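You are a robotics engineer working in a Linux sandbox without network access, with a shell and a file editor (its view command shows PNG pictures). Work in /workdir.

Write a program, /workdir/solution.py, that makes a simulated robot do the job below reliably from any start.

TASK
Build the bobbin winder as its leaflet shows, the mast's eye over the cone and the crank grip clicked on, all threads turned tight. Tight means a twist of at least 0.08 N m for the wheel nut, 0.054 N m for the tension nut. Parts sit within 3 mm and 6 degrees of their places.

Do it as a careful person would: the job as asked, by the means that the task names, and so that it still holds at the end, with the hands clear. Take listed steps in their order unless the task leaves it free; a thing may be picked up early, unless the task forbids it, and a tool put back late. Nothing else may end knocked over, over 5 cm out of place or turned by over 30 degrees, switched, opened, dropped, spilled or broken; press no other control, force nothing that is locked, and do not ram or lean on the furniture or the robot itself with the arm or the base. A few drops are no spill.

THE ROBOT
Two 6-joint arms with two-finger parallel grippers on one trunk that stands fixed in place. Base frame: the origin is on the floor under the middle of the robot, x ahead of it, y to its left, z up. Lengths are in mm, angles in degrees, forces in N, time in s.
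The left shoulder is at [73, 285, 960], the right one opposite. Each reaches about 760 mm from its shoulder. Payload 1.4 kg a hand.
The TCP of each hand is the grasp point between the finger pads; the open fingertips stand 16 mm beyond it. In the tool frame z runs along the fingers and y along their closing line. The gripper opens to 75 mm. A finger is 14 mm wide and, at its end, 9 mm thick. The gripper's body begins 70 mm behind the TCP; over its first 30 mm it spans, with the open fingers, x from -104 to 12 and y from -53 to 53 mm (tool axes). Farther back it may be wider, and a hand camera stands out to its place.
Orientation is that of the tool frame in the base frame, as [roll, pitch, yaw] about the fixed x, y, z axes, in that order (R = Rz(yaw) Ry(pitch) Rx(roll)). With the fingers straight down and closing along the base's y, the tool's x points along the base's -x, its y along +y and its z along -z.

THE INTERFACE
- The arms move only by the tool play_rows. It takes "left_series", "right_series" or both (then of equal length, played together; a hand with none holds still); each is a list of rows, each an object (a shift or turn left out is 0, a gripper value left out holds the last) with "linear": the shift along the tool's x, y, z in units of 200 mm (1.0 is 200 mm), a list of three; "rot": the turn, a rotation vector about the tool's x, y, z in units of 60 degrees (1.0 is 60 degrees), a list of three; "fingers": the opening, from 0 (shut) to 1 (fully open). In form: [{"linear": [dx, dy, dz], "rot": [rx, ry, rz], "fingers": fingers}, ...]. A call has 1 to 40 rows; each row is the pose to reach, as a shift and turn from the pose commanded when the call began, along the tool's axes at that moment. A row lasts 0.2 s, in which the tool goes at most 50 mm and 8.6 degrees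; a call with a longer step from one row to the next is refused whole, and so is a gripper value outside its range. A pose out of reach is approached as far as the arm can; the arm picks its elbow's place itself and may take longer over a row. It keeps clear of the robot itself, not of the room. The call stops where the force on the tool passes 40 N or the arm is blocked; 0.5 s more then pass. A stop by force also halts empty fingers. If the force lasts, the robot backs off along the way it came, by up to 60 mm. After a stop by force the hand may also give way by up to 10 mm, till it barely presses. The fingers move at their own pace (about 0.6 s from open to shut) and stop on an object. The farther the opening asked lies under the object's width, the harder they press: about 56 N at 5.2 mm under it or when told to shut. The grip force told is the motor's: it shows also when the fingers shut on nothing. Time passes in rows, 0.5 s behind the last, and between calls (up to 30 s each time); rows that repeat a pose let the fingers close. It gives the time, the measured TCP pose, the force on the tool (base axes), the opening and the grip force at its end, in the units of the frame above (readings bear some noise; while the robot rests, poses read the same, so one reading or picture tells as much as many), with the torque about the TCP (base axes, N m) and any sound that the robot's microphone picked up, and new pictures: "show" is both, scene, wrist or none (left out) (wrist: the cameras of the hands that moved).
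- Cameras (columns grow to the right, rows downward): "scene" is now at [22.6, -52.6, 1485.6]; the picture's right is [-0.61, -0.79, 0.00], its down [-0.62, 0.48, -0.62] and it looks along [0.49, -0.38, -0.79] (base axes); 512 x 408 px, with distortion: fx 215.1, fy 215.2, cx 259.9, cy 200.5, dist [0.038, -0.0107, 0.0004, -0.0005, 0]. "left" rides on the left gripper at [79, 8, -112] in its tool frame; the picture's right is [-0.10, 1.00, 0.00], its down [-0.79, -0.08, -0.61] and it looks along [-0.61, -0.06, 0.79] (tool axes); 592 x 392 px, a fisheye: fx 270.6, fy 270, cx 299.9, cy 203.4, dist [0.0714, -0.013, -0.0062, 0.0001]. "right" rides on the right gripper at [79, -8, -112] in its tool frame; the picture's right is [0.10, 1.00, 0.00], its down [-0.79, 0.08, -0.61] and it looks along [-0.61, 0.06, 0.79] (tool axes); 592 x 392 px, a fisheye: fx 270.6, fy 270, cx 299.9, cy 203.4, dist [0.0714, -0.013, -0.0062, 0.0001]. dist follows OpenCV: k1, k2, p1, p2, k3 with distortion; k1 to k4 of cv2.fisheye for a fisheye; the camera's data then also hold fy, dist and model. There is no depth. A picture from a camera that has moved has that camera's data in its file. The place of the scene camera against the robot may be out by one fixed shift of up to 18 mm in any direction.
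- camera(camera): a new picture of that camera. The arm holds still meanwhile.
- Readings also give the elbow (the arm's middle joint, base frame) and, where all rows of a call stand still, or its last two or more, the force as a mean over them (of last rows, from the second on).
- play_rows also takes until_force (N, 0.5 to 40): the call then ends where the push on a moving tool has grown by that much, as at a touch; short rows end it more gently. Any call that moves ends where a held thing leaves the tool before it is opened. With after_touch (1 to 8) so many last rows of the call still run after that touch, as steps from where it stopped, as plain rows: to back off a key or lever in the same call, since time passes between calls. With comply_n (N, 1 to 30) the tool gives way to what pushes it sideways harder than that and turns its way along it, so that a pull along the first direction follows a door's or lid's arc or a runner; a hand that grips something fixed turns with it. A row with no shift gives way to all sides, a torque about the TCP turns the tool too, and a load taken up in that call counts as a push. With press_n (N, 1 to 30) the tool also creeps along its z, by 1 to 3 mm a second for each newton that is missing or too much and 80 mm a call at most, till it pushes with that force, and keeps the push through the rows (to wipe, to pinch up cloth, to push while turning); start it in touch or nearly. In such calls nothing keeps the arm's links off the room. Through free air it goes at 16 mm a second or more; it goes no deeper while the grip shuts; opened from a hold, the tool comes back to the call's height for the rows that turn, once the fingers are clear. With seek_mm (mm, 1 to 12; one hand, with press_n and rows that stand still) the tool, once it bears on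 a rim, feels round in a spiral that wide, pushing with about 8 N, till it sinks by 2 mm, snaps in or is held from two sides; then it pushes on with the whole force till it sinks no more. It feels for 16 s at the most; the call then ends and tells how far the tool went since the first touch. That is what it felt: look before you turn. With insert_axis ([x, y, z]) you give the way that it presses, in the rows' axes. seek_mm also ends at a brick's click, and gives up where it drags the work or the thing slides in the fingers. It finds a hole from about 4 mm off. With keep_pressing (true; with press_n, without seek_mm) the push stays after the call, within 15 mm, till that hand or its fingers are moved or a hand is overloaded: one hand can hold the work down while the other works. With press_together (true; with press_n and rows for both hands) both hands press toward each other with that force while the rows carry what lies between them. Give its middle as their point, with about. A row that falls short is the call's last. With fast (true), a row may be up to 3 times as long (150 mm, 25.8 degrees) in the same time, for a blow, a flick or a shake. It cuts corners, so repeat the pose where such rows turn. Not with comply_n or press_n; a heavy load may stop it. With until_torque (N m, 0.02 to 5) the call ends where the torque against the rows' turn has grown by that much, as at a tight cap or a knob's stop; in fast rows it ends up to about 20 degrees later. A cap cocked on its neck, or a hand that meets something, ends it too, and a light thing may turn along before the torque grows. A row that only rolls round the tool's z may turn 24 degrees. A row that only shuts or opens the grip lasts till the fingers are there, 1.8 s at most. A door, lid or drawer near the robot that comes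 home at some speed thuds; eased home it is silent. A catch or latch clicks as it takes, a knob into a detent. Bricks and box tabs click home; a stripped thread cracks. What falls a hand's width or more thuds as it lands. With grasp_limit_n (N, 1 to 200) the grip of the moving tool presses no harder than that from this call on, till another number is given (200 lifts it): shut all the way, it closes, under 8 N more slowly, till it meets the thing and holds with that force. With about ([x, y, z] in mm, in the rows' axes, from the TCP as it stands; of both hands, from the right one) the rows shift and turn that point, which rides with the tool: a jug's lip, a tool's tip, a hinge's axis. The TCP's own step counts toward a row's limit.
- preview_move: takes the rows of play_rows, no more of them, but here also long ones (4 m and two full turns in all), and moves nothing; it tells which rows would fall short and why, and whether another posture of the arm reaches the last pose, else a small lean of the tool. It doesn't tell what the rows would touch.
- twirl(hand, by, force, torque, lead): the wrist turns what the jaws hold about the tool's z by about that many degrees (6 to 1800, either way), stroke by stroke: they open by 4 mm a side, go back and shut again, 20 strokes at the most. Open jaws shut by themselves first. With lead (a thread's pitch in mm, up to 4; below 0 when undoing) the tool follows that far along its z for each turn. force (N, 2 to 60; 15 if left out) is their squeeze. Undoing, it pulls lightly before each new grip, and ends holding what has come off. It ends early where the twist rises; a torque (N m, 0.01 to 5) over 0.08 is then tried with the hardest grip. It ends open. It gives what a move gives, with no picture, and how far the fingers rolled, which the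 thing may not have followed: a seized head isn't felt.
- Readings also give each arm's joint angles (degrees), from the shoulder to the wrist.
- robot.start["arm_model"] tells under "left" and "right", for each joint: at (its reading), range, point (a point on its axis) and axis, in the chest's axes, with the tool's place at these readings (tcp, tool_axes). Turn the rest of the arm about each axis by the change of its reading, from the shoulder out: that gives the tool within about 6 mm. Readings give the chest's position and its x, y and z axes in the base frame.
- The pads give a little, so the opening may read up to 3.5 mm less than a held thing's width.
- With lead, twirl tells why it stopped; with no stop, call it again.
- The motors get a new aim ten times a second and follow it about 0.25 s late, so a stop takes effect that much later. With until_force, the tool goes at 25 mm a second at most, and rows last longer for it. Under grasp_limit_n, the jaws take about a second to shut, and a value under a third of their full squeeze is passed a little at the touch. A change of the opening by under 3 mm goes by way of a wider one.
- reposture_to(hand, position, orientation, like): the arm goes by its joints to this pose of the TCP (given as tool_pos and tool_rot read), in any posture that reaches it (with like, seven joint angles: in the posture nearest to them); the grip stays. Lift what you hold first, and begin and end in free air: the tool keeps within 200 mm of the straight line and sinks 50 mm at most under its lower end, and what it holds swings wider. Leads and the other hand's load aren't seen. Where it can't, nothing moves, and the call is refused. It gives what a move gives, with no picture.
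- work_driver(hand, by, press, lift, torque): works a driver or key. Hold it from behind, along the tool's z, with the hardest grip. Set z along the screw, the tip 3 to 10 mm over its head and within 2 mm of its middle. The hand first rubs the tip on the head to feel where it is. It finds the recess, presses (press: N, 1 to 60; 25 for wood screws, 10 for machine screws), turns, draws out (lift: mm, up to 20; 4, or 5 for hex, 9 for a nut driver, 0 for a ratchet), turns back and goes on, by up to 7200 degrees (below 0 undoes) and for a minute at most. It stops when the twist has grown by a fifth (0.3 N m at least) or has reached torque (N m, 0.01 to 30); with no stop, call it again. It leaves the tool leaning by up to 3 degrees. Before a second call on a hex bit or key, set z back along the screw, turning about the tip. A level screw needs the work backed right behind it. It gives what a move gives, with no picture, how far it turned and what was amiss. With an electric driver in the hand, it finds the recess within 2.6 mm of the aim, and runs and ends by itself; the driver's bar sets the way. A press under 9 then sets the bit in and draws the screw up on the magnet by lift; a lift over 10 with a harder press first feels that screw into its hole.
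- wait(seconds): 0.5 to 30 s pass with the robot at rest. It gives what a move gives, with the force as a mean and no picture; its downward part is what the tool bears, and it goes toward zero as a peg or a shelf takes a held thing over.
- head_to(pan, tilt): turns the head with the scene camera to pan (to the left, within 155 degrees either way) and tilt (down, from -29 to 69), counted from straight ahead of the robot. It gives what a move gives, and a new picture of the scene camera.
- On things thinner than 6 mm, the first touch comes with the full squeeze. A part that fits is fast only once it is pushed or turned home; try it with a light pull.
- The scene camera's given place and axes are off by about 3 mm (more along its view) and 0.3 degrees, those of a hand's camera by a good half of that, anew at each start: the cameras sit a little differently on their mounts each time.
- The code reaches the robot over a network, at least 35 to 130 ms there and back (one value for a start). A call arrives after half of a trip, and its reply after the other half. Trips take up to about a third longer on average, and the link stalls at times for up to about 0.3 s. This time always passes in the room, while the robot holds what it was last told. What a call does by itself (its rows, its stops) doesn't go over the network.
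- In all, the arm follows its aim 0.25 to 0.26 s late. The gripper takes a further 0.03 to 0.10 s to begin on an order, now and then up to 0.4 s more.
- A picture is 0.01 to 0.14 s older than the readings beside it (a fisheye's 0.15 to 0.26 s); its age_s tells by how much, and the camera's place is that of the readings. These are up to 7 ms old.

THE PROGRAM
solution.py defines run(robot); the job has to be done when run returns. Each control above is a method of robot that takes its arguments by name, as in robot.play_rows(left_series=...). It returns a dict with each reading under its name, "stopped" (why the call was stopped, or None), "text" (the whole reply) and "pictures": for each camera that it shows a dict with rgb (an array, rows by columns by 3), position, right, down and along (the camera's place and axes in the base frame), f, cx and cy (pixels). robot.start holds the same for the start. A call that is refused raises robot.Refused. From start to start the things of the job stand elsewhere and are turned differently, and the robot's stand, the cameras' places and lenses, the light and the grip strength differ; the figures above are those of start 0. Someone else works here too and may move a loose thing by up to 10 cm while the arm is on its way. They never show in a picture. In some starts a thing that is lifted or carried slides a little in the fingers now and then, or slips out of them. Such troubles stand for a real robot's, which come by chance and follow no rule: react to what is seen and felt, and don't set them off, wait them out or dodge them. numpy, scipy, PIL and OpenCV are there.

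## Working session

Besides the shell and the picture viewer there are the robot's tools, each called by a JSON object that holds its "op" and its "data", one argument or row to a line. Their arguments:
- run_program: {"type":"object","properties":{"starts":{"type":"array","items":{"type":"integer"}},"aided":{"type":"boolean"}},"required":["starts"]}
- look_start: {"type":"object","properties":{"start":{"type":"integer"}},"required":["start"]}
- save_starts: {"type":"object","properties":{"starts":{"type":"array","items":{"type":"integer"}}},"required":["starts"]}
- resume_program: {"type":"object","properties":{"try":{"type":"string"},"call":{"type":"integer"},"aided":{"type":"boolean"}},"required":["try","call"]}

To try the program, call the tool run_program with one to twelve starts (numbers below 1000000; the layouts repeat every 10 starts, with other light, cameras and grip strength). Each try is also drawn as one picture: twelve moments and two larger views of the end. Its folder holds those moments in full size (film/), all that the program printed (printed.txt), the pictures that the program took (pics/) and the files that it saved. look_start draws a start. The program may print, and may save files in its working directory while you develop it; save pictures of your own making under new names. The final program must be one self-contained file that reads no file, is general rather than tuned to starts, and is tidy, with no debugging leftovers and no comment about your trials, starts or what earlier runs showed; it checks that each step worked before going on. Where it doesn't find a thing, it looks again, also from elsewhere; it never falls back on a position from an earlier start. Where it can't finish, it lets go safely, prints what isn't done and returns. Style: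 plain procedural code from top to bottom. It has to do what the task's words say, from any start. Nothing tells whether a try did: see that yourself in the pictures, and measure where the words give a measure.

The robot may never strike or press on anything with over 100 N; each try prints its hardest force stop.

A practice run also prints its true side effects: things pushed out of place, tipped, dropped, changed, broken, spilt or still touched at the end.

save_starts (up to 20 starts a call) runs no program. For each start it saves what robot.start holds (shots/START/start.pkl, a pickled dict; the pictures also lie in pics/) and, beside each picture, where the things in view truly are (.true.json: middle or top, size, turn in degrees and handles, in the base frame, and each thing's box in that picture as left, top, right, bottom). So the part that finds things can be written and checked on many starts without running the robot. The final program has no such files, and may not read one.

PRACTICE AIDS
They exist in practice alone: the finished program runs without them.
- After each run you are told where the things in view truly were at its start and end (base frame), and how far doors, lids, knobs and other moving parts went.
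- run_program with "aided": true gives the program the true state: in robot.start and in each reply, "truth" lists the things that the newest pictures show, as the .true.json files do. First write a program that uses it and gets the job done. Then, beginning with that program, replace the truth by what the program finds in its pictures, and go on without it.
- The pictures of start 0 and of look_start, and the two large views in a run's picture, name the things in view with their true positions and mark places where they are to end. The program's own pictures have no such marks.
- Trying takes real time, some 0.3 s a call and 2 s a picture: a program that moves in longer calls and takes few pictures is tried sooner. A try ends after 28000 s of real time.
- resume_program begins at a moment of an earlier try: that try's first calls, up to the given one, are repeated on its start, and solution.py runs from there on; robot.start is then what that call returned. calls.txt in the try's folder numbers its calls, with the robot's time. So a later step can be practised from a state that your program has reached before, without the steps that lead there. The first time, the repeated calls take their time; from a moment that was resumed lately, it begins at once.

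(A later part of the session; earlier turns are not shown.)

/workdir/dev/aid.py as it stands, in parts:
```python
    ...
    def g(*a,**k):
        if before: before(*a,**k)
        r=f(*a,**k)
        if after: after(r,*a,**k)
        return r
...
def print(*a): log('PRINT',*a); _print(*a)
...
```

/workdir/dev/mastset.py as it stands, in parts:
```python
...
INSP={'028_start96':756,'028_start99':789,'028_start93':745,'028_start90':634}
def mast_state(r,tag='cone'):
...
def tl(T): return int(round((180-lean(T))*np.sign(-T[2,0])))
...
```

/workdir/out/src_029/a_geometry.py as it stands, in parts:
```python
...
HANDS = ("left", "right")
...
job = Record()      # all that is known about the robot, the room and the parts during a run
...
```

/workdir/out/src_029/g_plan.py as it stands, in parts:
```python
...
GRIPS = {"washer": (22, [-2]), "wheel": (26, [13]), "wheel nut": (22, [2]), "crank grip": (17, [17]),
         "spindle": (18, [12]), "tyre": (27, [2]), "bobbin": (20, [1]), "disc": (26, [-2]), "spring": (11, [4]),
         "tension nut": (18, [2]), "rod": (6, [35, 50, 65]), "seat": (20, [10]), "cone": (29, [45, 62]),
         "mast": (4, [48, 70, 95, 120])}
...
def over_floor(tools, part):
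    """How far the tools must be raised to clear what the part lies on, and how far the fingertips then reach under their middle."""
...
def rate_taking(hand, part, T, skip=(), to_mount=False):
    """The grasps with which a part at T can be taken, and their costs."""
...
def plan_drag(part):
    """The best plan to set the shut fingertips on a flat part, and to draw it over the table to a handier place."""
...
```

```bash
cd /workdir; cat src/f_find.py; cat dev/t6.py dev/mastset.py
```

```text
# ------------------------------------------------------------------ finding the parts

def on_bench(points, margin=0.0):
    """Which points lie over the part of the bench where the winder's parts can be."""
    x, y = np.moveaxis(apply(inv(job.bench), points)[..., :2], -1, 0)
    return (x > -430 + margin) & (x < 200) & (y > margin - job.wall) & (y < 160 - margin) & (
        apply(inv(job.leaflet), points)[..., 0] < 200 * (y < (inv(job.bench) @ job.leaflet)[1, 3] - LEAFLET_WIDTH / 2) - margin)


def tints(view):
    """For each pixel, how much lighter, redder and yellower than the table it is."""
    if not hasattr(view, "tints"):
        r, g, b = np.moveaxis(np.log(view.rgb.astype(np.float32) + 10), 2, 0)
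        image = np.dstack([(r + g + b) / 3, r - g, g - b])
        uv = np.stack(np.meshgrid(np.arange(4, image.shape[1], 8.0), np.arange(4, image.shape[0], 8.0)), -1)
        table = shown(view, uv) & on_bench(at_height(view, uv, TABLE), 15).reshape(uv.shape[:2])
        cells = sample(image, uv)
        usual = np.median(cells[table if table.sum() > 20 else shown(view, uv)], 0)
        plain = (table & np.all(abs(cells - usual) < (0.35, 0.06, 0.06), -1)).astype(np.float32)
        light = cv2.GaussianBlur(plain * (cells[..., 0] - usual[0]), (0, 0), 4) / (cv2.GaussianBlur(plain, (0, 0), 4) + 0.02)
        view.tints = image - usual
        view.tints[..., 0] -= cv2.resize(light, image.shape[1::-1])
    return view.tints


def silhouette(view, shape, T, cover):
    """Pixels that a shape at T covers, and the solids in cover leave open."""
    corners = pixels(view, np.vstack([apply(s.T, np.array([(x, y, z) for x in (-1, 1) for y in (-1, 1) for z in s.z[[0, -1]]])
                                            * np.r_[s.half + s.r.max(), 1]) for s in placed(shape, T)]))
    low, high = corners.min(0), corners.max(0)
    step = max(np.sqrt(np.prod(high - low) / 500), 0.7)
    uv = np.stack(np.meshgrid(np.arange(low[0], high[0], step), np.arange(low[1], high[1], step)), -1).reshape(-1, 2)
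    uv = uv[shown(view, uv)] if len(uv) else uv
    if len(uv) < 10:
        return uv[:0]
    eye, along = view.T[:3, 3], rays(view, uv)
    covered = np.any([hides(s, eye + 1000 * along, eye) for s in placed(shape, T)], 0)
    for s in cover:
        covered &= ~hides(s, eye + (norm(T[:3, 3] - eye) - 12) * along, eye)
    return uv[covered]


def likeness(tint, kind):
    """How well pixels match the colour of this kind of thing, from 0 to 1."""
    light, red, yellow = LOOKS[kind]
    hue = np.exp(-0.5 * ((tint[..., 1] - red) ** 2 + (tint[..., 2] - yellow) ** 2) / (0.05 + 0.22 * np.hypot(red, yellow)) ** 2)
    return hue * np.clip(tint[..., 0] / light, 0, 1) if light else hue


def sharpness(view, points):
    """How well a picture shows these points; zero where it doesn't."""
    eye = view.T[:3, 3]
    over_trunk = eye[0] + (points[..., 0] - eye[0]) * (eye[2] - 855) / (eye[2] - points[..., 2]) < 172
    return shown(view, pixels(view, points)) * ~(over_trunk & (eye[2] > 855)) * (200 / norm(points - eye, axis=-1)) ** 3


def best_views(views, point, count):
    rated = sorted(((sharpness(view, point + [(0, 0, 0), (12, 0, 0), (-12, 0, 0), (0, 12, 0), (0, -12, 0)]).min(), i)
                    for i, view in enumerate(views)), reverse=True)
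    return [views[i] for rate, i in rated[:count] if rate > 0.15 * rated[0][0]]


def blur_of(view, thing):
    """The doubt about the camera's own pose, as it bears on a thing in the picture."""
    return np.diag(np.repeat([0.3, 0.5 + norm(thing.T[:3, 3] - view.T[:3, 3]) / 200], 3) ** 2)


def fit_thing(view, thing, search=0.0):
    cover = others(thing, thing.T[:3, 3])
    found = fit(view, thing.shape, thing.T, thing.doubt + blur_of(view, thing), search, cover)
    covered = silhouette(view, thing.shape, found.T, cover)
    found.colour = likeness(sample(tints(view), covered), thing.kind).mean() if len(covered) else 0.0
    found.good = found.score > 0.42 and found.colour > 0.15
    return found


def sight(view, thing, search=0.0):
    """Fits a thing in a picture; a good fit corrects its pose and narrows the doubt about it."""
    found, blur = fit_thing(view, thing, search), blur_of(view, thing)
    if found.good:
        weight = found.info - found.info @ np.linalg.solve(found.info + inv(blur), found.info)
        thing.T = thing.T @ motion(thing.doubt @ np.linalg.solve(thing.doubt + blur, step_of(inv(thing.T) @ found.T)))
        thing.doubt = inv(inv(thing.doubt) + weight)
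    return found


def suppose(thing, T, across, tipping=0.3, high=0.3):
    """Takes a thing to be at T, give or take so many mm across, degrees of tipping and mm in height."""
    round_ = lean(T) < 20 and thing.kind not in ("board", "block", "wheel", "mast")
    frame = np.kron(np.eye(2), T[:3, :3])
    thing.T, thing.doubt = T, frame.T @ np.diag(np.square([tipping, tipping, 0.3 if round_ else 3, across, across, high])) @ frame


def middle_of(thing):
    return apply(thing.T, (-12, -8, 90) if thing.kind == "mast" else (0, 0, thing.shape[0].z[-1] / 2))


CELL = 2.0
BENCH_GRID = np.stack(np.meshgrid(np.arange(-450, 200, CELL), np.arange(-640, 180, CELL), [0], indexing="ij"), -1)[:, :, 0]


def bench_map(views, kind, height):
    """Points of the bench at this height, and how much all pictures together show this kind's colour there."""
    points = apply(job.bench, BENCH_GRID + height * UP)
    total, weights = np.zeros(points.shape[:2]), np.full(points.shape[:2], 0.01)
    for view in views:
        if height not in view.maps:
            view.maps[height] = pixels(view, points).astype(np.float32), sharpness(view, points).astype(np.float16)
        uv, weight = view.maps[height]
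        total += weight * cv2.remap(likeness(tints(view), kind).astype(np.float32), uv, None, cv2.INTER_LINEAR)
        weights += weight
    return points, (total / weights).astype(np.float32)


def patches(views, kind, height, half, radius, count, taken):
    """Level poses, best first, of patches of this kind's colour that have the form of a rounded slab."""
    points, like = bench_map(views, kind, height)
    side = np.arange(-int((max(half) + radius + 14) / CELL), int((max(half) + radius + 14) / CELL) + 1) * CELL
    cells, yaws, scores = np.stack(np.meshgrid(side, side, indexing="ij"), -1), np.arange(0, 180, min(180, 330 / (max(half) + 1e-9))), []
    for yaw in yaws:
        out = norm(np.maximum(abs(cells @ turn("z", yaw)[:2, :2]) - half, 0), axis=-1) - radius
        inside, around = out < 0, (out > 4) & (out < 12)
        scores.append(cv2.filter2D(like, -1, (inside / inside.sum() - 1.3 * around / around.sum()).astype(np.float32)))
    best, found = np.max(scores, 0) * on_bench(points) * np.exp(-(np.maximum(BENCH_GRID[..., 1] - 20, 0) / 70) ** 2), []
    for thing in taken:
        s = placed(thing.shape, thing.T)[0]
        best[norm(np.maximum(abs(apply(inv(s.T), points))[..., :2] - s.half, 0), axis=-1) < s.r.max() + 3] = 0
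    while len(found) < count and best.max() > 0.04:
        i, j = np.unravel_index(np.argmax(best), best.shape)
        yaw = heading(job.bench[:3, 0]) + yaws[np.argmax([score[i, j] for score in scores])]
        found.append((best[i, j], shift(*points[i, j, :2], TABLE) @ turn("z", yaw)))
        best[norm(points - points[i, j], axis=-1) < radius + max(half) + 10] = 0
    return found


def judge(views, thing, search):
    """A guess: how well the thing, as it is supposed to be, explains its best pictures, and its fitted pose."""
    fits = [sight(view, thing, search) for view in best_views(views, middle_of(thing), 3)]
    return Record(rating=sum(found.score + 0.25 * found.colour for found in fits) * 1.1 / (len(fits) + 0.4), T=thing.T, doubt=thing.doubt)


def upright(thing):
    return thing.T is not None and lean(thing.T) < 20


def first(kind):
    return next((thing for thing in job.things if thing.kind == kind and thing.T is not None), None)


def turn_to_crank(views, wheel, within=180):
    """Turns the wheel's pose to where the light top of its crank pin shows; tells whether it showed."""
    poses, light = wheel.T @ turn("z", np.arange(-within, within, 1.5)), 0
    tops, views = apply(poses, [(*CRANK, CRANK_TOP)])[:, 0], best_views(views, wheel.T[:3, 3], 3)
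    beside = [apply(poses @ turn("z", angle), [(*CRANK, CRANK_TOP)])[:, 0] for angle in (-10, 10)]
    cover = others(wheel, wheel.T[:3, 3]) + placed(wheel.shape[:1], wheel.T)
    for view in views:
        tint = cv2.GaussianBlur(tints(view), (0, 0), 1.2)
        top, rim = sample(tint, pixels(view, tops)), sample(tint, pixels(view, np.array(beside))).mean(0)
        free = shown(view, pixels(view, tops)) & ~np.any([hides(s, tops, view.T[:3, 3], 2) for s in cover], 0)
        light = light + free * (top[:, 0] - rim[:, 0] - 0.3 * abs(top[:, 1]) + 0.3 * rim[:, 1]) / len(views)
    if np.max(light) < 0.3:
        return False
    found = fit(views[0], wheel.shape[1:], poses[np.argmax(light)], (0.05, 0.05, 0.05, 1.5, 1.5, 0.1), 1.5, cover)
    wheel.T = found.T if found.score > 0.35 and len(views) == 1 else poses[np.argmax(light)]
    return found.score > 0.35


def guess_upright(views, thing):
    """Guesses about a thing that stands on the table or on one of the board's stands."""
    body, board = thing.shape[0], first("board")
    taken = [t for t in job.things if t is not thing and upright(t) and (t is not board or LOOKS[thing.kind] == WOOD)]
    found, guesses = patches(views, thing.kind, 6 * round(min(0.6 * body.z[-1], 24) / 6), body.half, body.r.max(), 9, taken), []
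    places = [(strength, T) for strength, T in found if strength > 0.25 * found[0][0]]
    if board and thing.kind in ("washer", "disc"):
        places += [(0.8, T) for T in board.T @ shift(np.array([-60, 0, 60]), 0, STAND)
                   if all(norm((T - t.T)[:2, 3]) > 15 for t in taken)]
    for strength, T in places:
        suppose(thing, T, 7)
        if thing.kind == "wheel":
            judge(views, thing, 16)
            turn_to_crank(views, thing)
            suppose(thing, thing.T, 4)
        guesses.append(judge(views, thing, 6 + 0.3 * max(body.r.max(), body.z[-1] / 2, body.half.min())))
        guesses[-1].rating += 0.25 * strength
    return guesses


def guess_rod(views, rod):
    """Guesses about the rod in either end of its block, where it may lean."""
    block = first("block")
    guesses = []
    for T in block.T @ shift(np.array([-25, 25]), 0, 6) if block else ():
        suppose(rod, leaning(best_views(views, apply(T, 42 * UP), 3), rod.shape, T, 9, others(rod, T[:3, 3])), 1.5, 1.5)
        guesses.append(judge(views, rod, 3))
        guesses[-1].rating += 0.1
    return guesses


def ridge(views, starts, ends, radius):
    """How clearly the pictures show a thin bar between each start and end."""
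    total = np.zeros(starts.shape[:-1])
    for view in views:
        points = starts[..., None, :] + np.linspace(0.1, 0.9, 14)[:, None] * (ends - starts)[..., None, :]
        across = unit(np.cross((ends - starts)[..., None, :], points - view.T[:3, 3]))
        uv = pixels(view, points)
        step = pixels(view, points + across) - uv
        reach = radius + 2 / norm(step, axis=-1, keepdims=True)
        middle, left, right = (sample(tints(view), uv + side * reach * step) for side in (0, 1, -1))
        contrast = np.minimum(norm(middle - left, axis=-1), norm(middle - right, axis=-1)) - 2 * abs(middle[..., 1:]).max(-1) * 0.2
        total = total + (np.clip(contrast, 0, 0.3) * shown(view, uv)).mean(-1)
    return total / max(len(views), 1) / 0.3


def rate_mast(views, poses):
    """How clearly the pictures show the mast's black foot, its stem and its arm in these poses (rows)."""
    foot, neck, bend, eye = np.moveaxis(apply(poses, [(0, 0, 0), (0, 0, MAST_FOOT), (0, 0, MAST_TOP), (*MAST_EYE, MAST_TOP)]), 1, 0)
    along = apply(poses, np.array([3, 8, 15, 22, 29, 36, 41, -11, -8, 52, 55])[:, None] * UP)
    black = sum(likeness(sample(tints(view), pixels(view, along)), "tyre") for view in views) / len(views)
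    sunk = np.maximum(TABLE + 2 - np.minimum(np.minimum(foot[:, 2], bend[:, 2]), eye[:, 2]), 0) / 20 + (eye[:, 2] - TABLE) / 1000
    return np.column_stack([0.5 * ridge(views, foot, neck, 5) + 0.8 * (black[:, :7].mean(1) - black[:, 7:].mean(1)),
                            ridge(views, neck, bend, 2), ridge(views, bend, eye, 2) - sunk])


def polish_mast(views, mast, T):
    """A list with the guess that comes of nudging this pose of the mast, or an empty one."""
    near = best_views(views, apply(T, (0, 0, 90)), 4)
    for size in (1, 0.7, 0.4) if near else ():
        nudges = motion(job.rng.normal(0, size, (300, 6)) * (1.2, 1.2, 4, 1.5, 1.5, 2) * (np.arange(300) > 0)[:, None])
        tried = T @ shift(0, 0, 60) @ nudges @ shift(0, 0, -60)
        shows = rate_mast(near, tried)
        T, shows = tried[np.argmax(shows.sum(1))], shows[np.argmax(shows.sum(1))]
    if not near or shows.min() < 0.15 or not on_bench(apply(T, [(0, 0, 20), (0, 0, MAST_TOP)]), -15).all():
        return []
    suppose(mast, T, 2, 2, 1.5)
    guess = judge(views, mast, 0)
    guess.rating = 0.75 * guess.rating + 0.25 * shows.min() + 0.3 * shows.mean()
    return [guess]


def guess_mast(views, mast):
    """Guesses about the lying mast: first its black foot, then its stem, then its arm."""
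    guesses, taken = [], [t for t in job.things if t is not mast and upright(t) and t.kind not in ("block", "rod")]
    for _, foot in patches(views, "tyre", 6, np.array([16.0, 0.0]), 4.5, 5, taken):
        yaw, rise, side = (a.ravel() for a in np.meshgrid(np.r_[-13:14, 167:194], np.arange(-2, 13, 2.0), (-2, 0, 2)))
        poses = foot @ turn("z", yaw) @ shift(0, side, 5) @ turn("y", 90 - rise) @ shift(0, 0, -MAST_FOOT / 2)
        stems = ridge(best_views(views, foot[:3, 3], 4), *np.moveaxis(apply(poses, [(0, 0, MAST_FOOT), (0, 0, MAST_TOP)]), 1, 0), 2)
        roll, along = (a.ravel() for a in np.meshgrid(np.arange(0, 360, 4.0), np.arange(-12, 13, 2.0)))
        poses = poses[np.argmax(stems - rise / 300)] @ shift(0, 0, along) @ turn("z", roll)
        near = best_views(views, apply(poses[0], (0, 0, 90)), 4)
        if stems.max() > 0.15 and near:
            shows = rate_mast(near, poses).sum(1)
            for _ in range(3):
                guesses += polish_mast(views, mast, poses[np.argmax(shows)])
                shows[abs(wrap(roll - roll[np.argmax(shows)])) < 30] = -9
    return guesses


def guesses_about(views, thing):
    """Guesses about a thing, best first; one beyond the tape is likelier to be a part of the other kit."""
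    guesses = {"mast": guess_mast, "rod": guess_rod}.get(thing.kind, guess_upright)(views, thing)
    thing.T = None
    return sorted(guesses, key=lambda guess: np.clip((inv(job.bench) @ guess.T)[1, 3] / 400, 0, 0.2) - guess.rating)


def find(views, thing):
    """Finds a thing in these pictures; where they leave a doubt, it adds closer ones of the likeliest places."""
    checked = []
    for _ in range(6):
        guesses = guesses_about(views, thing)
        if not guesses:
            return False
        best = guesses[0]
        rival = max([g.rating for g in guesses if norm((g.T - best.T) @ (-30, 0, 0, 1) if thing.kind == "mast" else (g.T - best.T)[:3, 3]) > 15
                     and thing.kind != "disc"], default=0)
        unchecked = [g for g in guesses if all(norm((g.T - T)[:3, 3]) > 25 for T in checked)]
        if best.rating > max(0.8, rival + 0.2) or best.rating > 0.7 and not any(g is best for g in unchecked):
            thing.T, thing.doubt = best.T, best.doubt
            return True
        if not unchecked:
            return False
        thing.T = unchecked[0].T
        checked.append(thing.T)
        views.append(look_at(middle_of(thing), 200, before=best_views(views, middle_of(thing), 1), skip=[thing]))
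    thing.T = None
    return False


def find_parts(views):
    """Finds the plainest things first, since they tell where the others can't be."""
    for kind in ("wheel", "cone", "board", "block", "rod", "washer", "disc", "disc", "seat", "crank grip", "bobbin",
                 "tension nut", "tyre", "wheel nut", "mast", "spindle", "spring"):
        find(views, new_thing(kind))
exec(open('/workdir/dev/mastset.py').read().split("if __name__")[0])
def desc(p,T): return f"{p.hand[0]}{p.cost:.0f} t{tl(T@p.grasp)}/{tl(p.to@p.grasp)} i{incl(T@p.grasp):.0f} @{apply(p.grasp,(0,0,PAD)).round(0)} yaw{yaw_on_base(p.to):.0f}" if p.cost<1e4 else 'inf'
for r in RUNS:
    m=mast_state(r); t0=time.time(); goal=goal_of(STEPS[-1],m); t1=time.time(); p=cheapest(rate_carrying(m,m.T,goal)); d=plan_detour(m,goal); t2=time.time(); g=plan_drag(m)
    print(r[-2:],goal.costs.round(0),'| direct',desc(p,m.T),'| detour',desc(d,m.T),'then',desc(cheapest(rate_carrying(m,d.to,goal)),d.to) if d.cost<1e4 else '','| drag',g.hand,round(g.cost) if g.cost<1e4 else 'inf',g.way.round(0),'lean',180-lean(g.tool).round(0),joints_for(g.hand,g.tool).round(0),f'{t1-t0:.0f} {t2-t1:.0f} {time.time()-t2:.0f}s',flush=True)
exec(open('/workdir/dev/common.py').read())
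RUNS=['028_start90','028_start91','028_start92','028_start93','028_start94','027_start85','028_start96','028_start97','028_start98','028_start99']
INSP={'028_start96':756,'028_start99':789,'028_start93':745,'028_start90':634}
def mast_state(r,tag='cone'):
    run=f'/workdir/runs/{r}'; n=int([l for l in open(run+'/log.txt') if 'CHECKPOINT '+tag in l][-1].split()[0][1:])
    st,_=pickle.load(open(f'{run}/ckpt_{n}.pkl','rb')); vars(job).clear(); vars(job).update(st)
    for t in job.things: t.shape=SHAPES[t.kind]; t.missed=[]; t.turning=None
    job.attempt=0; m=first('mast')
    if r in INSP:
        f=f'/workdir/out/insp_{r}.pkl'
        if not os.path.exists(f):
            _,L=load(r); pickle.dump([e for e in L if e[0]=='fit' and e[1]==INSP[r] and e[2]=='mast'][0][3],open(f,'wb'))
        m.T=pickle.load(open(f,'rb'))
    return m
def tl(T): return int(round((180-lean(T))*np.sign(-T[2,0])))
def incl(T): return np.degrees(np.arcsin(T[...,2,1]))
def topview(sc=.5,extra=()):
    im=np.full((440,560,3),255,np.uint8); f=lambda p:np.stack([(350-np.asarray(p)[...,1])*sc,(860-np.asarray(p)[...,0])*sc],-1).astype(np.int32)
    cv2.polylines(im,[f(apply(job.bench,[(-430,0,0),(200,0,0)])),],False,(0,200,230),2); cv2.polylines(im,[f(apply(job.bench,[(-430,-job.wall,0),(200,-job.wall,0)]))],False,(0,0,0),2)
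    cv2.polylines(im,[f(apply(job.leaflet,[(0,-208,0),(0,208,0)]))],False,(200,0,0),2)
    for h in HANDS: cv2.circle(im,tuple(map(int,f(shoulder(h)))),10,(0,0,0),1)
    for t in job.things:
        if t.T is None: continue
        if t.kind in ('base','board','block'):
            a,b=t.shape[0].half+t.shape[0].r[0]; cv2.polylines(im,[f(apply(t.T,[(a,b,0),(-a,b,0),(-a,-b,0),(a,-b,0)]))],True,(90,90,90),1)
        elif t.kind=='mast':
            for T,c in [(t.T,(0,0,255)),(job.base.T@shift(*SOCKET,6),(0,150,0))]+[(e,(255,0,255)) for e in extra]: cv2.polylines(im,[f(apply(T,[(0,0,0),(0,0,MAST_TOP),(*MAST_EYE,MAST_TOP)]))],False,c,2)
        else: cv2.circle(im,tuple(map(int,f(t.T[:3,3]))),int(t.shape[0].r.max()*sc)+1,(0,120,255),1)
    return im
if __name__=='__main__':
  ims=[]
  for r in RUNS:
    mast=mast_state(r); ims.append(label(topview(),r,col=(0,0,0))); txt=''
    for h in HANDS:
        g,c=rate_taking(h,mast,mast.T)
        if len(g):
            T=tools_for(mast,mast.T,g); i=abs(incl(T))
            for lim in (12,25,90):
                k=np.flatnonzero(i<lim)[:1]
                txt+=f' {h[0]}<{lim}:'+(f'{c[k[0]]:.0f} {apply(g[k[0]],(0,0,PAD)).round(0)} t{tl(T[k[0]])} i{i[k[0]]:.0f}' if len(k) else '-')
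    print(r,txt)
  sheet(ims,4)
```

```bash
cd /workdir; time python dev/t6.py 2>&1 | cut -c1-330; python dev/mastset.py > /dev/null
```

```text
90 [ 0. 54. 91. 58.] | direct r112 t11/-82 i10 @[-14. -10. 156.] yaw0 | detour r25 t12/11 i0 @[  0.   0. 103.] yaw53 then r21 t-21/70 i-0 @[ 0.  0. 79.] yaw0 | drag right 0 [-80.   0.   0.] lean 30.0 [-24.  69.  49.  33.  -0.   0.] 4 22 1s
91 [ 0. 32. 40. 32.] | direct r38 t-21/70 i-0 @[ 0. -0. 79.] yaw0 | detour l25 t41/47 i0 @[-0.  0. 80.] yaw50 then r22 t-21/70 i-0 @[ 0.  0. 79.] yaw0 | drag right 0 [-75. -27.   0.] lean 30.0 [24. 57. 72. 21.  0. -0.] 9 32 3s
92 [ 0. 31. 74. 30.] | direct l81 t52/-40 i-10 @[  0.   0. 105.] yaw-0 | detour r59 t21/21 i-0 @[ 0.  0. 79.] yaw-125 then r54 t-21/70 i-0 @[ 0.  0. 79.] yaw90 | drag right 0 [-75. -27.   0.] lean 45.0 [21. 55. 83. -3.  0. -1.] 6 24 2s
93 [ 0. 33. 48. 32.] | direct inf | detour r28 t39/39 i-0 @[ 0.  0. 58.] yaw-80 then r21 t-21/70 i-0 @[ 0.  0. 79.] yaw-0 | drag right 0 [-75.  27.   0.] lean 0.0 [-23.  39. 104.  37.  -0.  14.] 6 11 1s
94 [ 0. 38. 76. 44.] | direct r52 t-21/70 i-0 @[ 0. -0. 79.] yaw-0 | detour r59 t11/28 i0 @[ 0.  0. 78.] yaw122 then l54 t41/-50 i-0 @[  0.   0. 105.] yaw-0 | drag left 0 [-61.  51.   0.] lean 15.0 [-36.  54.  75.  36.  -0.   0.] 5 23 3s
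85 [ 0. 32. 29. 32.] | direct inf | detour l139 t58/52 i-36 @[-58. -40. 156.] yaw18 then l28 t-21/70 i-0 @[ 0. -0. 79.] yaw-0 | drag right 2054 [-75.  27.   0.] lean 55.0 [20. 87. 33.  6. 12. 98.] 8 6 1s
96 [ 0. 32. 32. 32.] | direct inf | detour inf then  | drag right 26 [-75.  27.   0.] lean 55.0 [ 21.  61.  85. -18. -18.  45.] 10 3 1s
97 [ 0. 31. 33. 32.] | direct r139 t-24/70 i-10 @[ 0.  0. 57.] yaw180 | detour r60 t18/19 i-0 @[  0.   0. 129.] yaw138 then r55 t-31/60 i-0 @[-0.  0. 58.] yaw180 | drag right 0 [-40.  69.   0.] lean 0.0 [-34.  37. 109.  35.  -1.   3.] 6 16 1s
98 [ 0. 97. 75. 36.] | direct l86 t42/-50 i10 @[  0.   0. 130.] yaw0 | detour r51 t42/44 i-10 @[ 0.  0. 58.] yaw-109 then r23 t-21/70 i-0 @[ 0.  0. 79.] yaw0 | drag right 0 [-75. -27.   0.] lean 40.0 [18. 65. 61. 14. -0. -1.] 8 26 2s
99 [ 0. 31. 74. 30.] | direct inf | detour r157 t56/60 i-17 @[-57. -39. 156.] yaw-120 then r98 t-21/70 i-0 @[ 0. -0. 79.] yaw180 | drag left inf [40. 69.  0.] lean 0.0 [-24.  88.  14.  79.  -0.  29.] 5 11 0s
real	4m15.579s
user	5m19.834s
sys	0m3.788s
```

```bash
cd /workdir; cat dev/aid.py | head -120; grep -hE "PICK|pick" runs/028_start95/log.txt | head -30 | cut -c1-200
```

```text
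NAMES={'washer':'thrust washer','wheel':'drive wheel','wheel nut':'wheel nut','crank grip':'crank grip','spindle':'winder spindle','tyre':'rubber tyre','bobbin':'plastic bobbin','disc':'tension disc0','disc2':'tension disc1','spring':'tension spring','tension nut':'tension nut','rod':'cone rod','seat':'cone seat','cone':'winding cone'}
def true_base():
    b=job.robot.truth.get('winder base'); return b and shift(*b['centre'][:2],TABLE)@turn('z',b['yaw'])
def true_of(part,origin=None):
    if true_base() is None or where(part) is None: return None
    n=NAMES.get(part.kind,'thread mast').rstrip('0'); off=true_base()@inv(job.base.T); p=apply(off,where(part)[:3,3])
    ts=[t for t in job.robot.newest if t['name']==n]
    if not ts: return None
    t=min(ts,key=lambda t:norm(np.array(t['centre'])-p)); c=apply(inv(true_base()),t['centre'])
    c=c-[0,0,t['size'][2]/2] if part.kind!='mast' else c-(inv(job.base.T)@where(part))[:3,:3]@[-29,-20.5,79]
    return np.r_[c-(0 if origin is None else origin),t['tilt']].round(1)
def inb(T): return (inv(job.base.T)@T)[:3,3]
def tl(T): return int(round((180-lean(T))*np.sign(-T[2,0])))
def wrapf(name,after=None,before=None):
    f=globals()[name]
    def g(*a,**k):
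        if before: before(*a,**k)
        r=f(*a,**k)
        if after: after(r,*a,**k)
        return r
    globals()[name]=g
def caller(n=3): return _sys._getframe(n).f_code.co_name
def _m(r,w,touching=False):
    part=w.part
    log('  touch' if touching else '  near',r.round(1),'true',true_of(part,inb(mouth_of(w.step))),'slip',step_of(inv(part.grasped)@part.in_hand)[3:].round(1),'sc',job.hs,job.bs,*(['SLID',part.slid] if part.slid else []))
wrapf('measure',_m)
wrapf('sight_held',lambda r,*a,**k:setattr(job,'hs',round(r.score,2)))
wrapf('sight_base',lambda r,*a,**k:setattr(job,'bs',round(r.score,2)))
wrapf('pick',lambda r,hand,part,G,lift=True:log(' picked w',job.arms[hand].width,'sc',getattr(job,'hs',0),'slip',step_of(inv(part.grasped)@part.in_hand).round(1),'err',true_of(part,inb(where(part))),*(['SLID',part.slid] if part.slid else [])),lambda hand,part,G,lift=True:log(' pick',part.kind,hand,'tilt',tl(part.T@G),'at',G[:3,3].round(0)))
def _ft(r,view,thing,search=0.):
    if caller(3)=='approach' or caller(4)=='inspect': log('  see',thing.kind,'pick' if caller(3)=='approach' else 'insp',r.score,r.colour,(r.T-thing.T)[:3,3].round(1))
wrapf('fit_thing',_ft)
wrapf('find',lambda r,views,th:log(' find',th.kind,r,len(views),true_of(th,inb(th.T)) if r else ''))
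wrapf('inspect_mast',lambda r,m,h:log(' inspect mast',r,true_of(m,inb(m.T))))
wrapf('find_again',None,lambda th:log(' FIND AGAIN',th.kind))
wrapf('lay_down',lambda r,hand,part,T:log(' laid',part.kind,T[:3,3].round(0),'err',true_of(part,inb(T))))
wrapf('is_seated',lambda r,part,step,views:log(' seated',r,len(views),'seen',None if part.T is None else (inb(part.T)-inb(mouth_of(step))-[0,0,step.rest-step.mouth]).round(1),'true',true_of(part,inb(mouth_of(step))+[0,0,step.rest-step.mouth])))
wrapf('lower_cone',lambda r,w:log('  cone lowered',r))
wrapf('sight_rod',lambda r,v:log('   rod top',(inb(first('rod').T@shift(0,0,85))-[*HOLE,91]).round(1),'true',true_of(first('rod'),np.array([*HOLE,6]))))
_call0=call
def call(control,**k):
    try: return _call0(control,**k)
    except Trouble as t: log('  REFUSED',t); raise
def _tk0(hand): job.tk=(job.arms[hand].q,job.robot.last['clock'])
def _tk1(r,hand):
    d=job.arms[hand].q-job.tk[0]
    if abs(d).max()>0.35: log('  takeover moved',d.round(1),job.robot.last['clock']-job.tk[1])
wrapf('take_over',_tk1,_tk0)
wrapf('plan_work',lambda w,*a:log(' work yaw',w.yaw,'stroke',w.stroke,'tilt',tl(tool_over(w,UP))))
wrapf('sight_crank',lambda r,v,a:log('   crank',r,heading(first('wheel').seat[:3,0])))
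wrapf('eye_is_over_cone',lambda r,m:log(' eye',r,heading(m.seat[:3,0])))
wrapf('has_entered',lambda r,w:log('  in?',r,foot_of(w).round(1)))
wrapf('rub',lambda r,w,m,rad,*a:log('  rub',np.round(m[:2],1),rad,foot_of(w).round(1)))
wrapf('lower',lambda r,w:log('  lowered',r))
wrapf('catches',lambda r,w,m:log('  catches',r))
wrapf('withdraw',None,lambda w:log('  withdraw'))
wrapf('bear_down',lambda r,w,n:log('  push',n,foot_of(w).round(1)))
def _o(r,w,place,to,*a,**k):
    if to>0: log('  stroke',round(turned_by(w)),'M',r[w.hand+'_moment'][2],'w',job.arms[w.hand].width,'z',foot_of(w)[2],'STOP' if r['stopped'] else '')
wrapf('swing',_o)
def _c(r,control,**k):
    s=[l for l in sounds() if l.strip() and 'picture' not in l]
    if r.get('stopped') and 'until_torque' not in k or any(w in r['text'] for w in ('click','thud','crack','heard','sound')): log('  TEXT',r.get('stopped'),s)
wrapf('call',_c)
def _sr(views):
    for h in HANDS: log(h,job.arms[h].fault.round(1),sum(s.hand==h and s.site is not None for s in job.sightings))
    if true_base() is not None: log('base off',step_of(inv(true_base())@job.base.T),'wall',job.wall)
wrapf('survey_room',_sr)
wrapf('find_parts',lambda r,v:checkpoint('survey'))
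wrapf('fit_on',lambda r,part,step:log('RESULT',step.kind,r,'cpu',int(_time.process_time())),lambda part,step:log('STEP',step.kind,job.attempt))
wrapf('do_step',lambda r,step:checkpoint(step.kind))
_print=print
def print(*a): log('PRINT',*a); _print(*a)
_QUIET|={'<listcomp>'}
_fit2=fit
def _sv(r,view,part,touching=False): save('fit',view.n,part.kind,r.T,r.T,r.score,r.count,view.T,[])
wrapf('sight_held',_sv)
[79 163]  pick washer left tilt 20 at [ 3.  0. 15.]
[82 168]   see washer pick 0.82 0.75 [ 1.7 -0.2  0.8]
[85 174]   see washer pick 0.73 0.72 [-1.1  1.   1.1]
[96 191]  pick washer left tilt 20 at [ 3.  1. 15.]
[99 195]   see washer pick 0.31 0.14 [-4.2  1.8 -1.9]
[136 270]  pick washer left tilt 25 at [ 4. -0. 15.]
[139 278]   see washer pick 0.77 0.75 [1.1 0.8 0.4]
[142 284]   see washer pick 0.68 0.7 [-0.8  1.1  0.5]
[145 288]  picked w 20.7 sc 0.65 slip [ 0.2  0.6 -0.  -0.5 -0.1  0.7] err [0.5 2.6 0.3 1. ]
[164 317]  pick wheel left tilt 35 at [ 3. -4. 30.]
[167 321]   see wheel pick 0.75 0.84 [-0.9  0.4  0.4]
[169 325]   see wheel pick 0.73 0.74 [ 0.4  0.8 -0.2]
[172 329]  picked w 24.7 sc 0.77 slip [-0.1  0.2  1.  -0.1 -0.2 -0.2] err [-1.6 -0.8  0.2  0. ]
[196 367]  pick wheel nut left tilt 10 at [-0.  2. 19.]
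[199 371]   see wheel nut pick 0.77 0.84 [0.2 0.2 0.4]
[202 377]   see wheel nut pick 0.7 0.86 [ 0.3  0.3 -1. ]
[206 383]  picked w 20.2 sc 0.71 slip [ 0.2  0.1 -0.   0.3 -1.   0.9] err [-0.6 -0.1  0.6  0. ]
[283 594]  pick crank grip left tilt 15 at [-0.  2. 34.]
[286 598]   see crank grip pick 0.77 0.87 [0.6 0.3 0.4]
[288 602]   see crank grip pick 0.73 0.9 [0.3 1.2 0.6]
[291 605]  picked w 15.0 sc 0.85 slip [-0.   0.2 -0.  -0.1 -0.7  0.6] err [-1.3  0.6  0.3  0. ]
[306 633]  pick spindle left tilt 20 at [-1.  3. 29.]
[309 638]   see spindle pick 0.57 0.61 [ 0.7 -1.1 -1.4]
[313 646]   see spindle pick 0.57 0.73 [-1.   1.2  1. ]
[317 652]  picked w 16.4 sc 0.63 slip [-0.8 -0.4 -0.   0.3 -1.1  0.9] err [-1.7  0.8  1.   0. ]
[337 693]  pick tyre right tilt 50 at [-6.  3. 18.]
[340 700]   see tyre pick 0.31 0.36 [1.  1.8 1.9]
[353 728]  pick tyre right tilt 50 at [-7.  2. 18.]
[356 736]   see tyre pick 0.77 0.8 [ 2.   1.8 -0.1]
[359 742]   see tyre pick 0.56 0.71 [0.2 0.  0.2]
```

```bash
cd /workdir; cat > dev/t7.py <<'EOF'
exec(open('/workdir/dev/mastset.py').read().split("if __name__")[0])
for s in range(90,100):
    m=mast_state(f'028_start{s}'+'','survey') if f'028_start{s}' not in INSP else None
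    if m is None:
        r=f'028_start{s}'; k=INSP.pop(r); mast_state(r,'survey'); INSP[r]=k
    txt=''
    for part in job.things:
        if part.kind in GRIPS and part.T is not None and part.kind not in ('mast',):
            best=min(((np.min(c,initial=999),h,g[0] if len(g) else None) for h in HANDS for g,c in [rate_taking(h,part,part.T)]),key=lambda a:a[0])
            if best[0]>6 or best[2] is None or abs(tl(part.T@best[2]))>=30:
                txt+=f' | {part.kind} {best[1][0]}{best[0]:.0f}'+(f' t{tl(part.T@best[2])} b{over_floor(part.T@best[2],part)[1]:.1f}' if best[2] is not None else '')
                if part.kind in ('tyre','wheel nut','tension nut','bobbin','wheel'):
                    d=plan_drag(part); txt+=f' drag {d.cost:.0f}'
    print(s,txt,flush=True)
EOF
time python dev/t7.py; grep -hE " pick .*tilt -?(3|4|5|6)[0-9] " runs/028_*/log.txt | grep -v -E "mast|cone|rod" | cut -c1-100 | wc -l;  for f in runs/028_*/log.txt; do echo $f $(grep -hE "PRINT" $f | cut -d' ' -f4- | cut -c1-90 | tr '\n' '|'); done
```

```text
90  | wheel l999 drag 3285 | cone l999 | rod r91 t40 b9.9 | washer l999 | disc l999 | disc l999 | seat l999 | crank grip l999 | bobbin l999 drag 3276 | tension nut l999 drag 3276 | tyre l999 drag 3276 | wheel nut l999 drag 3275 | spindle l999 | spring l999
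91  | wheel l999 drag 3276 | cone l999 | rod r101 t45 b9.9 | washer l999 | disc l999 | disc l999 | seat l999 | crank grip l999 | bobbin l999 drag 6804 | tension nut l999 drag 3276 | tyre l999 drag 3276 | wheel nut l999 drag 3275 | spindle l999 | spring l999
92  | wheel l999 drag 3286 | cone l999 | rod l999 | washer l999 | disc l999 | disc l999 | seat l999 | crank grip l999 | bobbin l999 drag 3278 | tension nut l999 drag 4459 | tyre l999 drag 3276 | wheel nut l999 drag 3275 | spindle l999 | spring l999
93  | wheel l999 drag 3276 | cone l999 | rod r93 t42 b9.9 | washer l999 | disc l999 | disc l999 | seat l999 | crank grip l999 | bobbin l999 drag 3483 | tension nut l999 drag 5038 | tyre l999 drag 3442 | wheel nut l999 drag 3275 | spindle l999 | spring l999
94  | wheel l999 drag 3282 | cone l999 | rod l101 t45 b9.9 | washer l999 | disc l999 | disc l999 | seat l999 | crank grip l999 | bobbin l999 drag 3276 | tension nut l999 drag 6552 | tyre l999 drag 3276 | wheel nut l999 drag 3501 | spindle l999 | spring l999
95  | wheel l999 drag 3277 | cone l999 | rod l92 t41 b9.9 | washer l999 | disc l999 | disc l999 | seat l999 | crank grip l999 | bobbin l999 drag 4270 | tension nut l999 drag 3276 | tyre l999 drag 6553 | wheel nut l999 drag 3275 | spindle l999 | spring l999
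96  | wheel l999 drag 3277 | cone l999 | rod l88 t40 b9.9 | washer l999 | disc l999 | disc l999 | seat l999 | crank grip l999 | bobbin l999 drag 3276 | tension nut l999 drag 3275 | tyre l999 drag 6998 | wheel nut l999 drag 3275 | spindle l999 | spring l999
97  | wheel l999 drag 3278 | cone l999 | rod r90 t40 b9.8 | washer l999 | disc l999 | disc l999 | seat l999 | crank grip l999 | bobbin l999 drag 3275 | tension nut l999 drag 3277 | tyre l999 drag 3276 | wheel nut l999 drag 3276 | spindle l999 | spring l999
98  | wheel l999 drag 3275 | cone l999 | rod l999 | washer l999 | disc l999 | disc l999 | seat l999 | crank grip l999 | bobbin l999 drag 3276 | tension nut l999 drag 3334 | tyre l999 drag 3282 | wheel nut l999 drag 3276 | spindle l999 | spring l999
99  | wheel l999 drag 3283 | cone l999 | rod l136 t47 b9.9 | washer l999 | disc l999 | disc l999 | seat l999 | crank grip l999 | bobbin l999 drag 3279 | tension nut l999 drag 3275 | tyre l999 drag 3276 | wheel nut l999 drag 3275 | spindle l999 | spring l999
38
runs/028_start90/log.txt
runs/028_start91/log.txt
runs/028_start92/log.txt Trying the tension nut again: the fingers missed the tension nut|Trying the mast again: the fingers missed the mast|Trying the mast again: the fingers missed the mast|Trying the mast again: the fingers missed the mast|
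runs/028_start93/log.txt Trying the cone again: the cone didn't go on|
runs/028_start94/log.txt Trying the disc again: the left arm was stopped: stopped in row 7 (left hand): the held th|Trying the disc again: the disc isn't where it was|Trying the spring again: the spring isn't where it was|
runs/028_start95/log.txt Trying the washer again: the left arm was stopped: stopped in row 7 (left hand): the held |Trying the washer again: the washer isn't where it was|Trying the tyre again: the tyre isn't where it was|Trying the tyre again: the fingers missed the tyre|Trying the tyre again: no hand can bring the tyre to its place|Trying the tyre again: no hand can bring the tyre to its place|Trying the tyre again: no hand can bring the tyre to its place|Trying the tyre again: no hand can bring the tyre to its place|Trying the tyre again: no hand can bring the tyre to its place|Trying the tyre again: no hand can bring the tyre to its place|Trying the tyre again: no hand can bring the tyre to its place|Trying the tyre again: no hand can bring the tyre to its place|Not done (the tyre could not be fitted): tyre, bobbin, disc, disc, spring, tension nut, ro|
runs/028_start96/log.txt Trying the cone again: the right arm was stopped: stopped in row 12 (right hand): the held|Trying the mast again: the fingers missed the mast|Trying the mast again: the fingers missed the mast|Trying the mast again: the fingers missed the mast|Trying the mast again: the fingers missed the mast|Trying the mast again: the fingers missed the mast|Trying the mast again: the right arm was stopped: stopped in row 13 (right hand): the held|Trying the mast again: the fingers missed the mast|Trying the mast again: the mast isn't where it was|Trying the mast again: the left arm was stopped: stopped in row 11 (left hand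): the held t|Not done (the mast could not be fitted): mast|
runs/028_start97/log.txt
runs/028_start98/log.txt
runs/028_start99/log.txt Trying the rod again: the fingers missed the mast|Trying the rod again: the mast isn't where it was|Trying the mast again: the fingers missed the mast|Trying the mast again: no hand can bring the mast to its place|Trying the mast again: no hand can bring the mast to its place|Trying the mast again: the mast isn't where it was|Trying the mast again: the mast isn't where it was|
real	2m7.142s
user	2m34.976s
sys	0m6.488s
```

```bash
cd /workdir; sed -i "s/    txt=''\$/    txt=''; job.unknown=[]/" dev/t7.py; time python dev/t7.py
```

```text
90  | wheel r20 t45 b9.9 drag 0 | cone r7 t-30 b9.5 | rod r3 t60 b9.5 | washer r3 t45 b9.9 | disc l7 t45 b9.9 | disc l7 t45 b9.9 | seat r5 t35 b9.7 | crank grip r7 t50 b9.9 | bobbin l4 t45 b9.9 drag 0 | tyre r2 t40 b9.8 drag 0
91  | wheel l26 t45 b9.9 drag 0 | cone r7 t60 b9.5 | rod l3 t70 b8.9 | washer r3 t35 b9.7 | disc l7 t45 b9.9 | disc r7 t40 b9.8 | seat r5 t45 b9.9 | crank grip l7 t-15 b8.6 | bobbin l4 t-30 b8.3 drag 253 | tyre l2 t40 b9.9 drag 0
92  | wheel r5 t45 b9.9 drag 0 | cone l7 t60 b9.5 | rod l3 t56 b9.5 | washer l3 t40 b9.8 | disc l7 t45 b9.9 | disc l7 t45 b9.9 | seat r5 t40 b9.8 | crank grip r7 t50 b9.9 | tension nut r13 t45 b9.9 drag 3 | tyre r2 t45 b9.9 drag 0 | wheel nut r3 t45 b9.9 drag 0
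93  | cone r8 t-40 b9.9 | washer l3 t40 b9.8 | disc l7 t45 b9.9 | disc l7 t45 b9.9 | seat l5 t40 b9.8 | crank grip l7 t45 b9.9 | wheel nut r3 t45 b9.9 drag 0
94  | wheel l9 t45 b9.9 drag 0 | cone r7 t60 b9.5 | rod l3 t60 b9.5 | washer r3 t45 b9.9 | disc r7 t45 b9.9 | disc l7 t45 b9.9 | seat l5 t40 b9.9 | crank grip l7 t45 b9.9 | tension nut l8 t45 b9.9 drag 1 | tyre l2 t35 b9.7 drag 0 | spring r3 t35 b9.7
95  | wheel r4 t40 b9.8 drag 0 | cone l7 t60 b9.5 | rod l3 t41 b9.9 | washer r3 t35 b9.7 | disc r7 t45 b9.9 | disc r7 t40 b9.9 | seat r5 t30 b9.6 | crank grip l7 t50 b9.9 | bobbin r4 t45 b9.9 drag 0 | tension nut r2 t40 b9.9 drag 0 | tyre r25 t50 b9.9 drag 2 | wheel nut l3 t40 b9.9 drag 0 | spindle l3 t30 b9.6
96  | wheel r4 t40 b9.8 drag 0 | cone l7 t60 b9.5 | rod r3 t70 b8.9 | washer r3 t30 b9.6 | disc r7 t40 b9.8 | disc l7 t30 b9.5 | seat r96 t55 b9.7 | crank grip l7 t40 b9.9 | bobbin l4 t35 b9.7 drag 0 | tension nut l2 t40 b9.9 drag 0 | tyre l2 t-30 b9.3 drag 1642 | wheel nut r3 t40 b9.9 drag 0
97  | wheel r4 t40 b9.8 drag 0 | cone r7 t55 b9.7 | rod r3 t60 b9.5 | washer r3 t35 b9.7 | disc l7 t40 b9.9 | disc r7 t35 b9.7 | crank grip l7 t50 b9.9 | bobbin r4 t30 b9.6 drag 0 | tension nut r2 t45 b9.9 drag 0 | spindle l3 t30 b9.6 | spring r3 t35 b9.7
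98  | wheel r4 t40 b9.8 drag 0 | cone r7 t60 b9.5 | rod r3 t70 b8.9 | washer l3 t40 b9.9 | disc r7 t45 b9.9 | disc r7 t45 b9.9 | seat r5 t40 b9.9 | crank grip r7 t50 b9.9 | bobbin r4 t45 b9.9 drag 0 | tyre l2 t30 b9.6 drag 1 | wheel nut l3 t40 b9.9 drag 0
99  | wheel r12 t45 b9.8 drag 1 | cone l7 t60 b9.5 | rod l3 t57 b9.7 | washer l3 t40 b9.9 | disc l7 t40 b9.9 | disc l7 t45 b9.9 | seat l5 t40 b9.8 | crank grip r7 t50 b9.9 | bobbin l9 t40 b9.9 drag 0 | tension nut r2 t40 b9.9 drag 0 | tyre r2 t45 b9.9 drag 0 | wheel nut r3 t40 b9.9 drag 0 | spring r3 t40 b9.9
real	1m52.306s
user	2m14.862s
sys	0m5.267s
```

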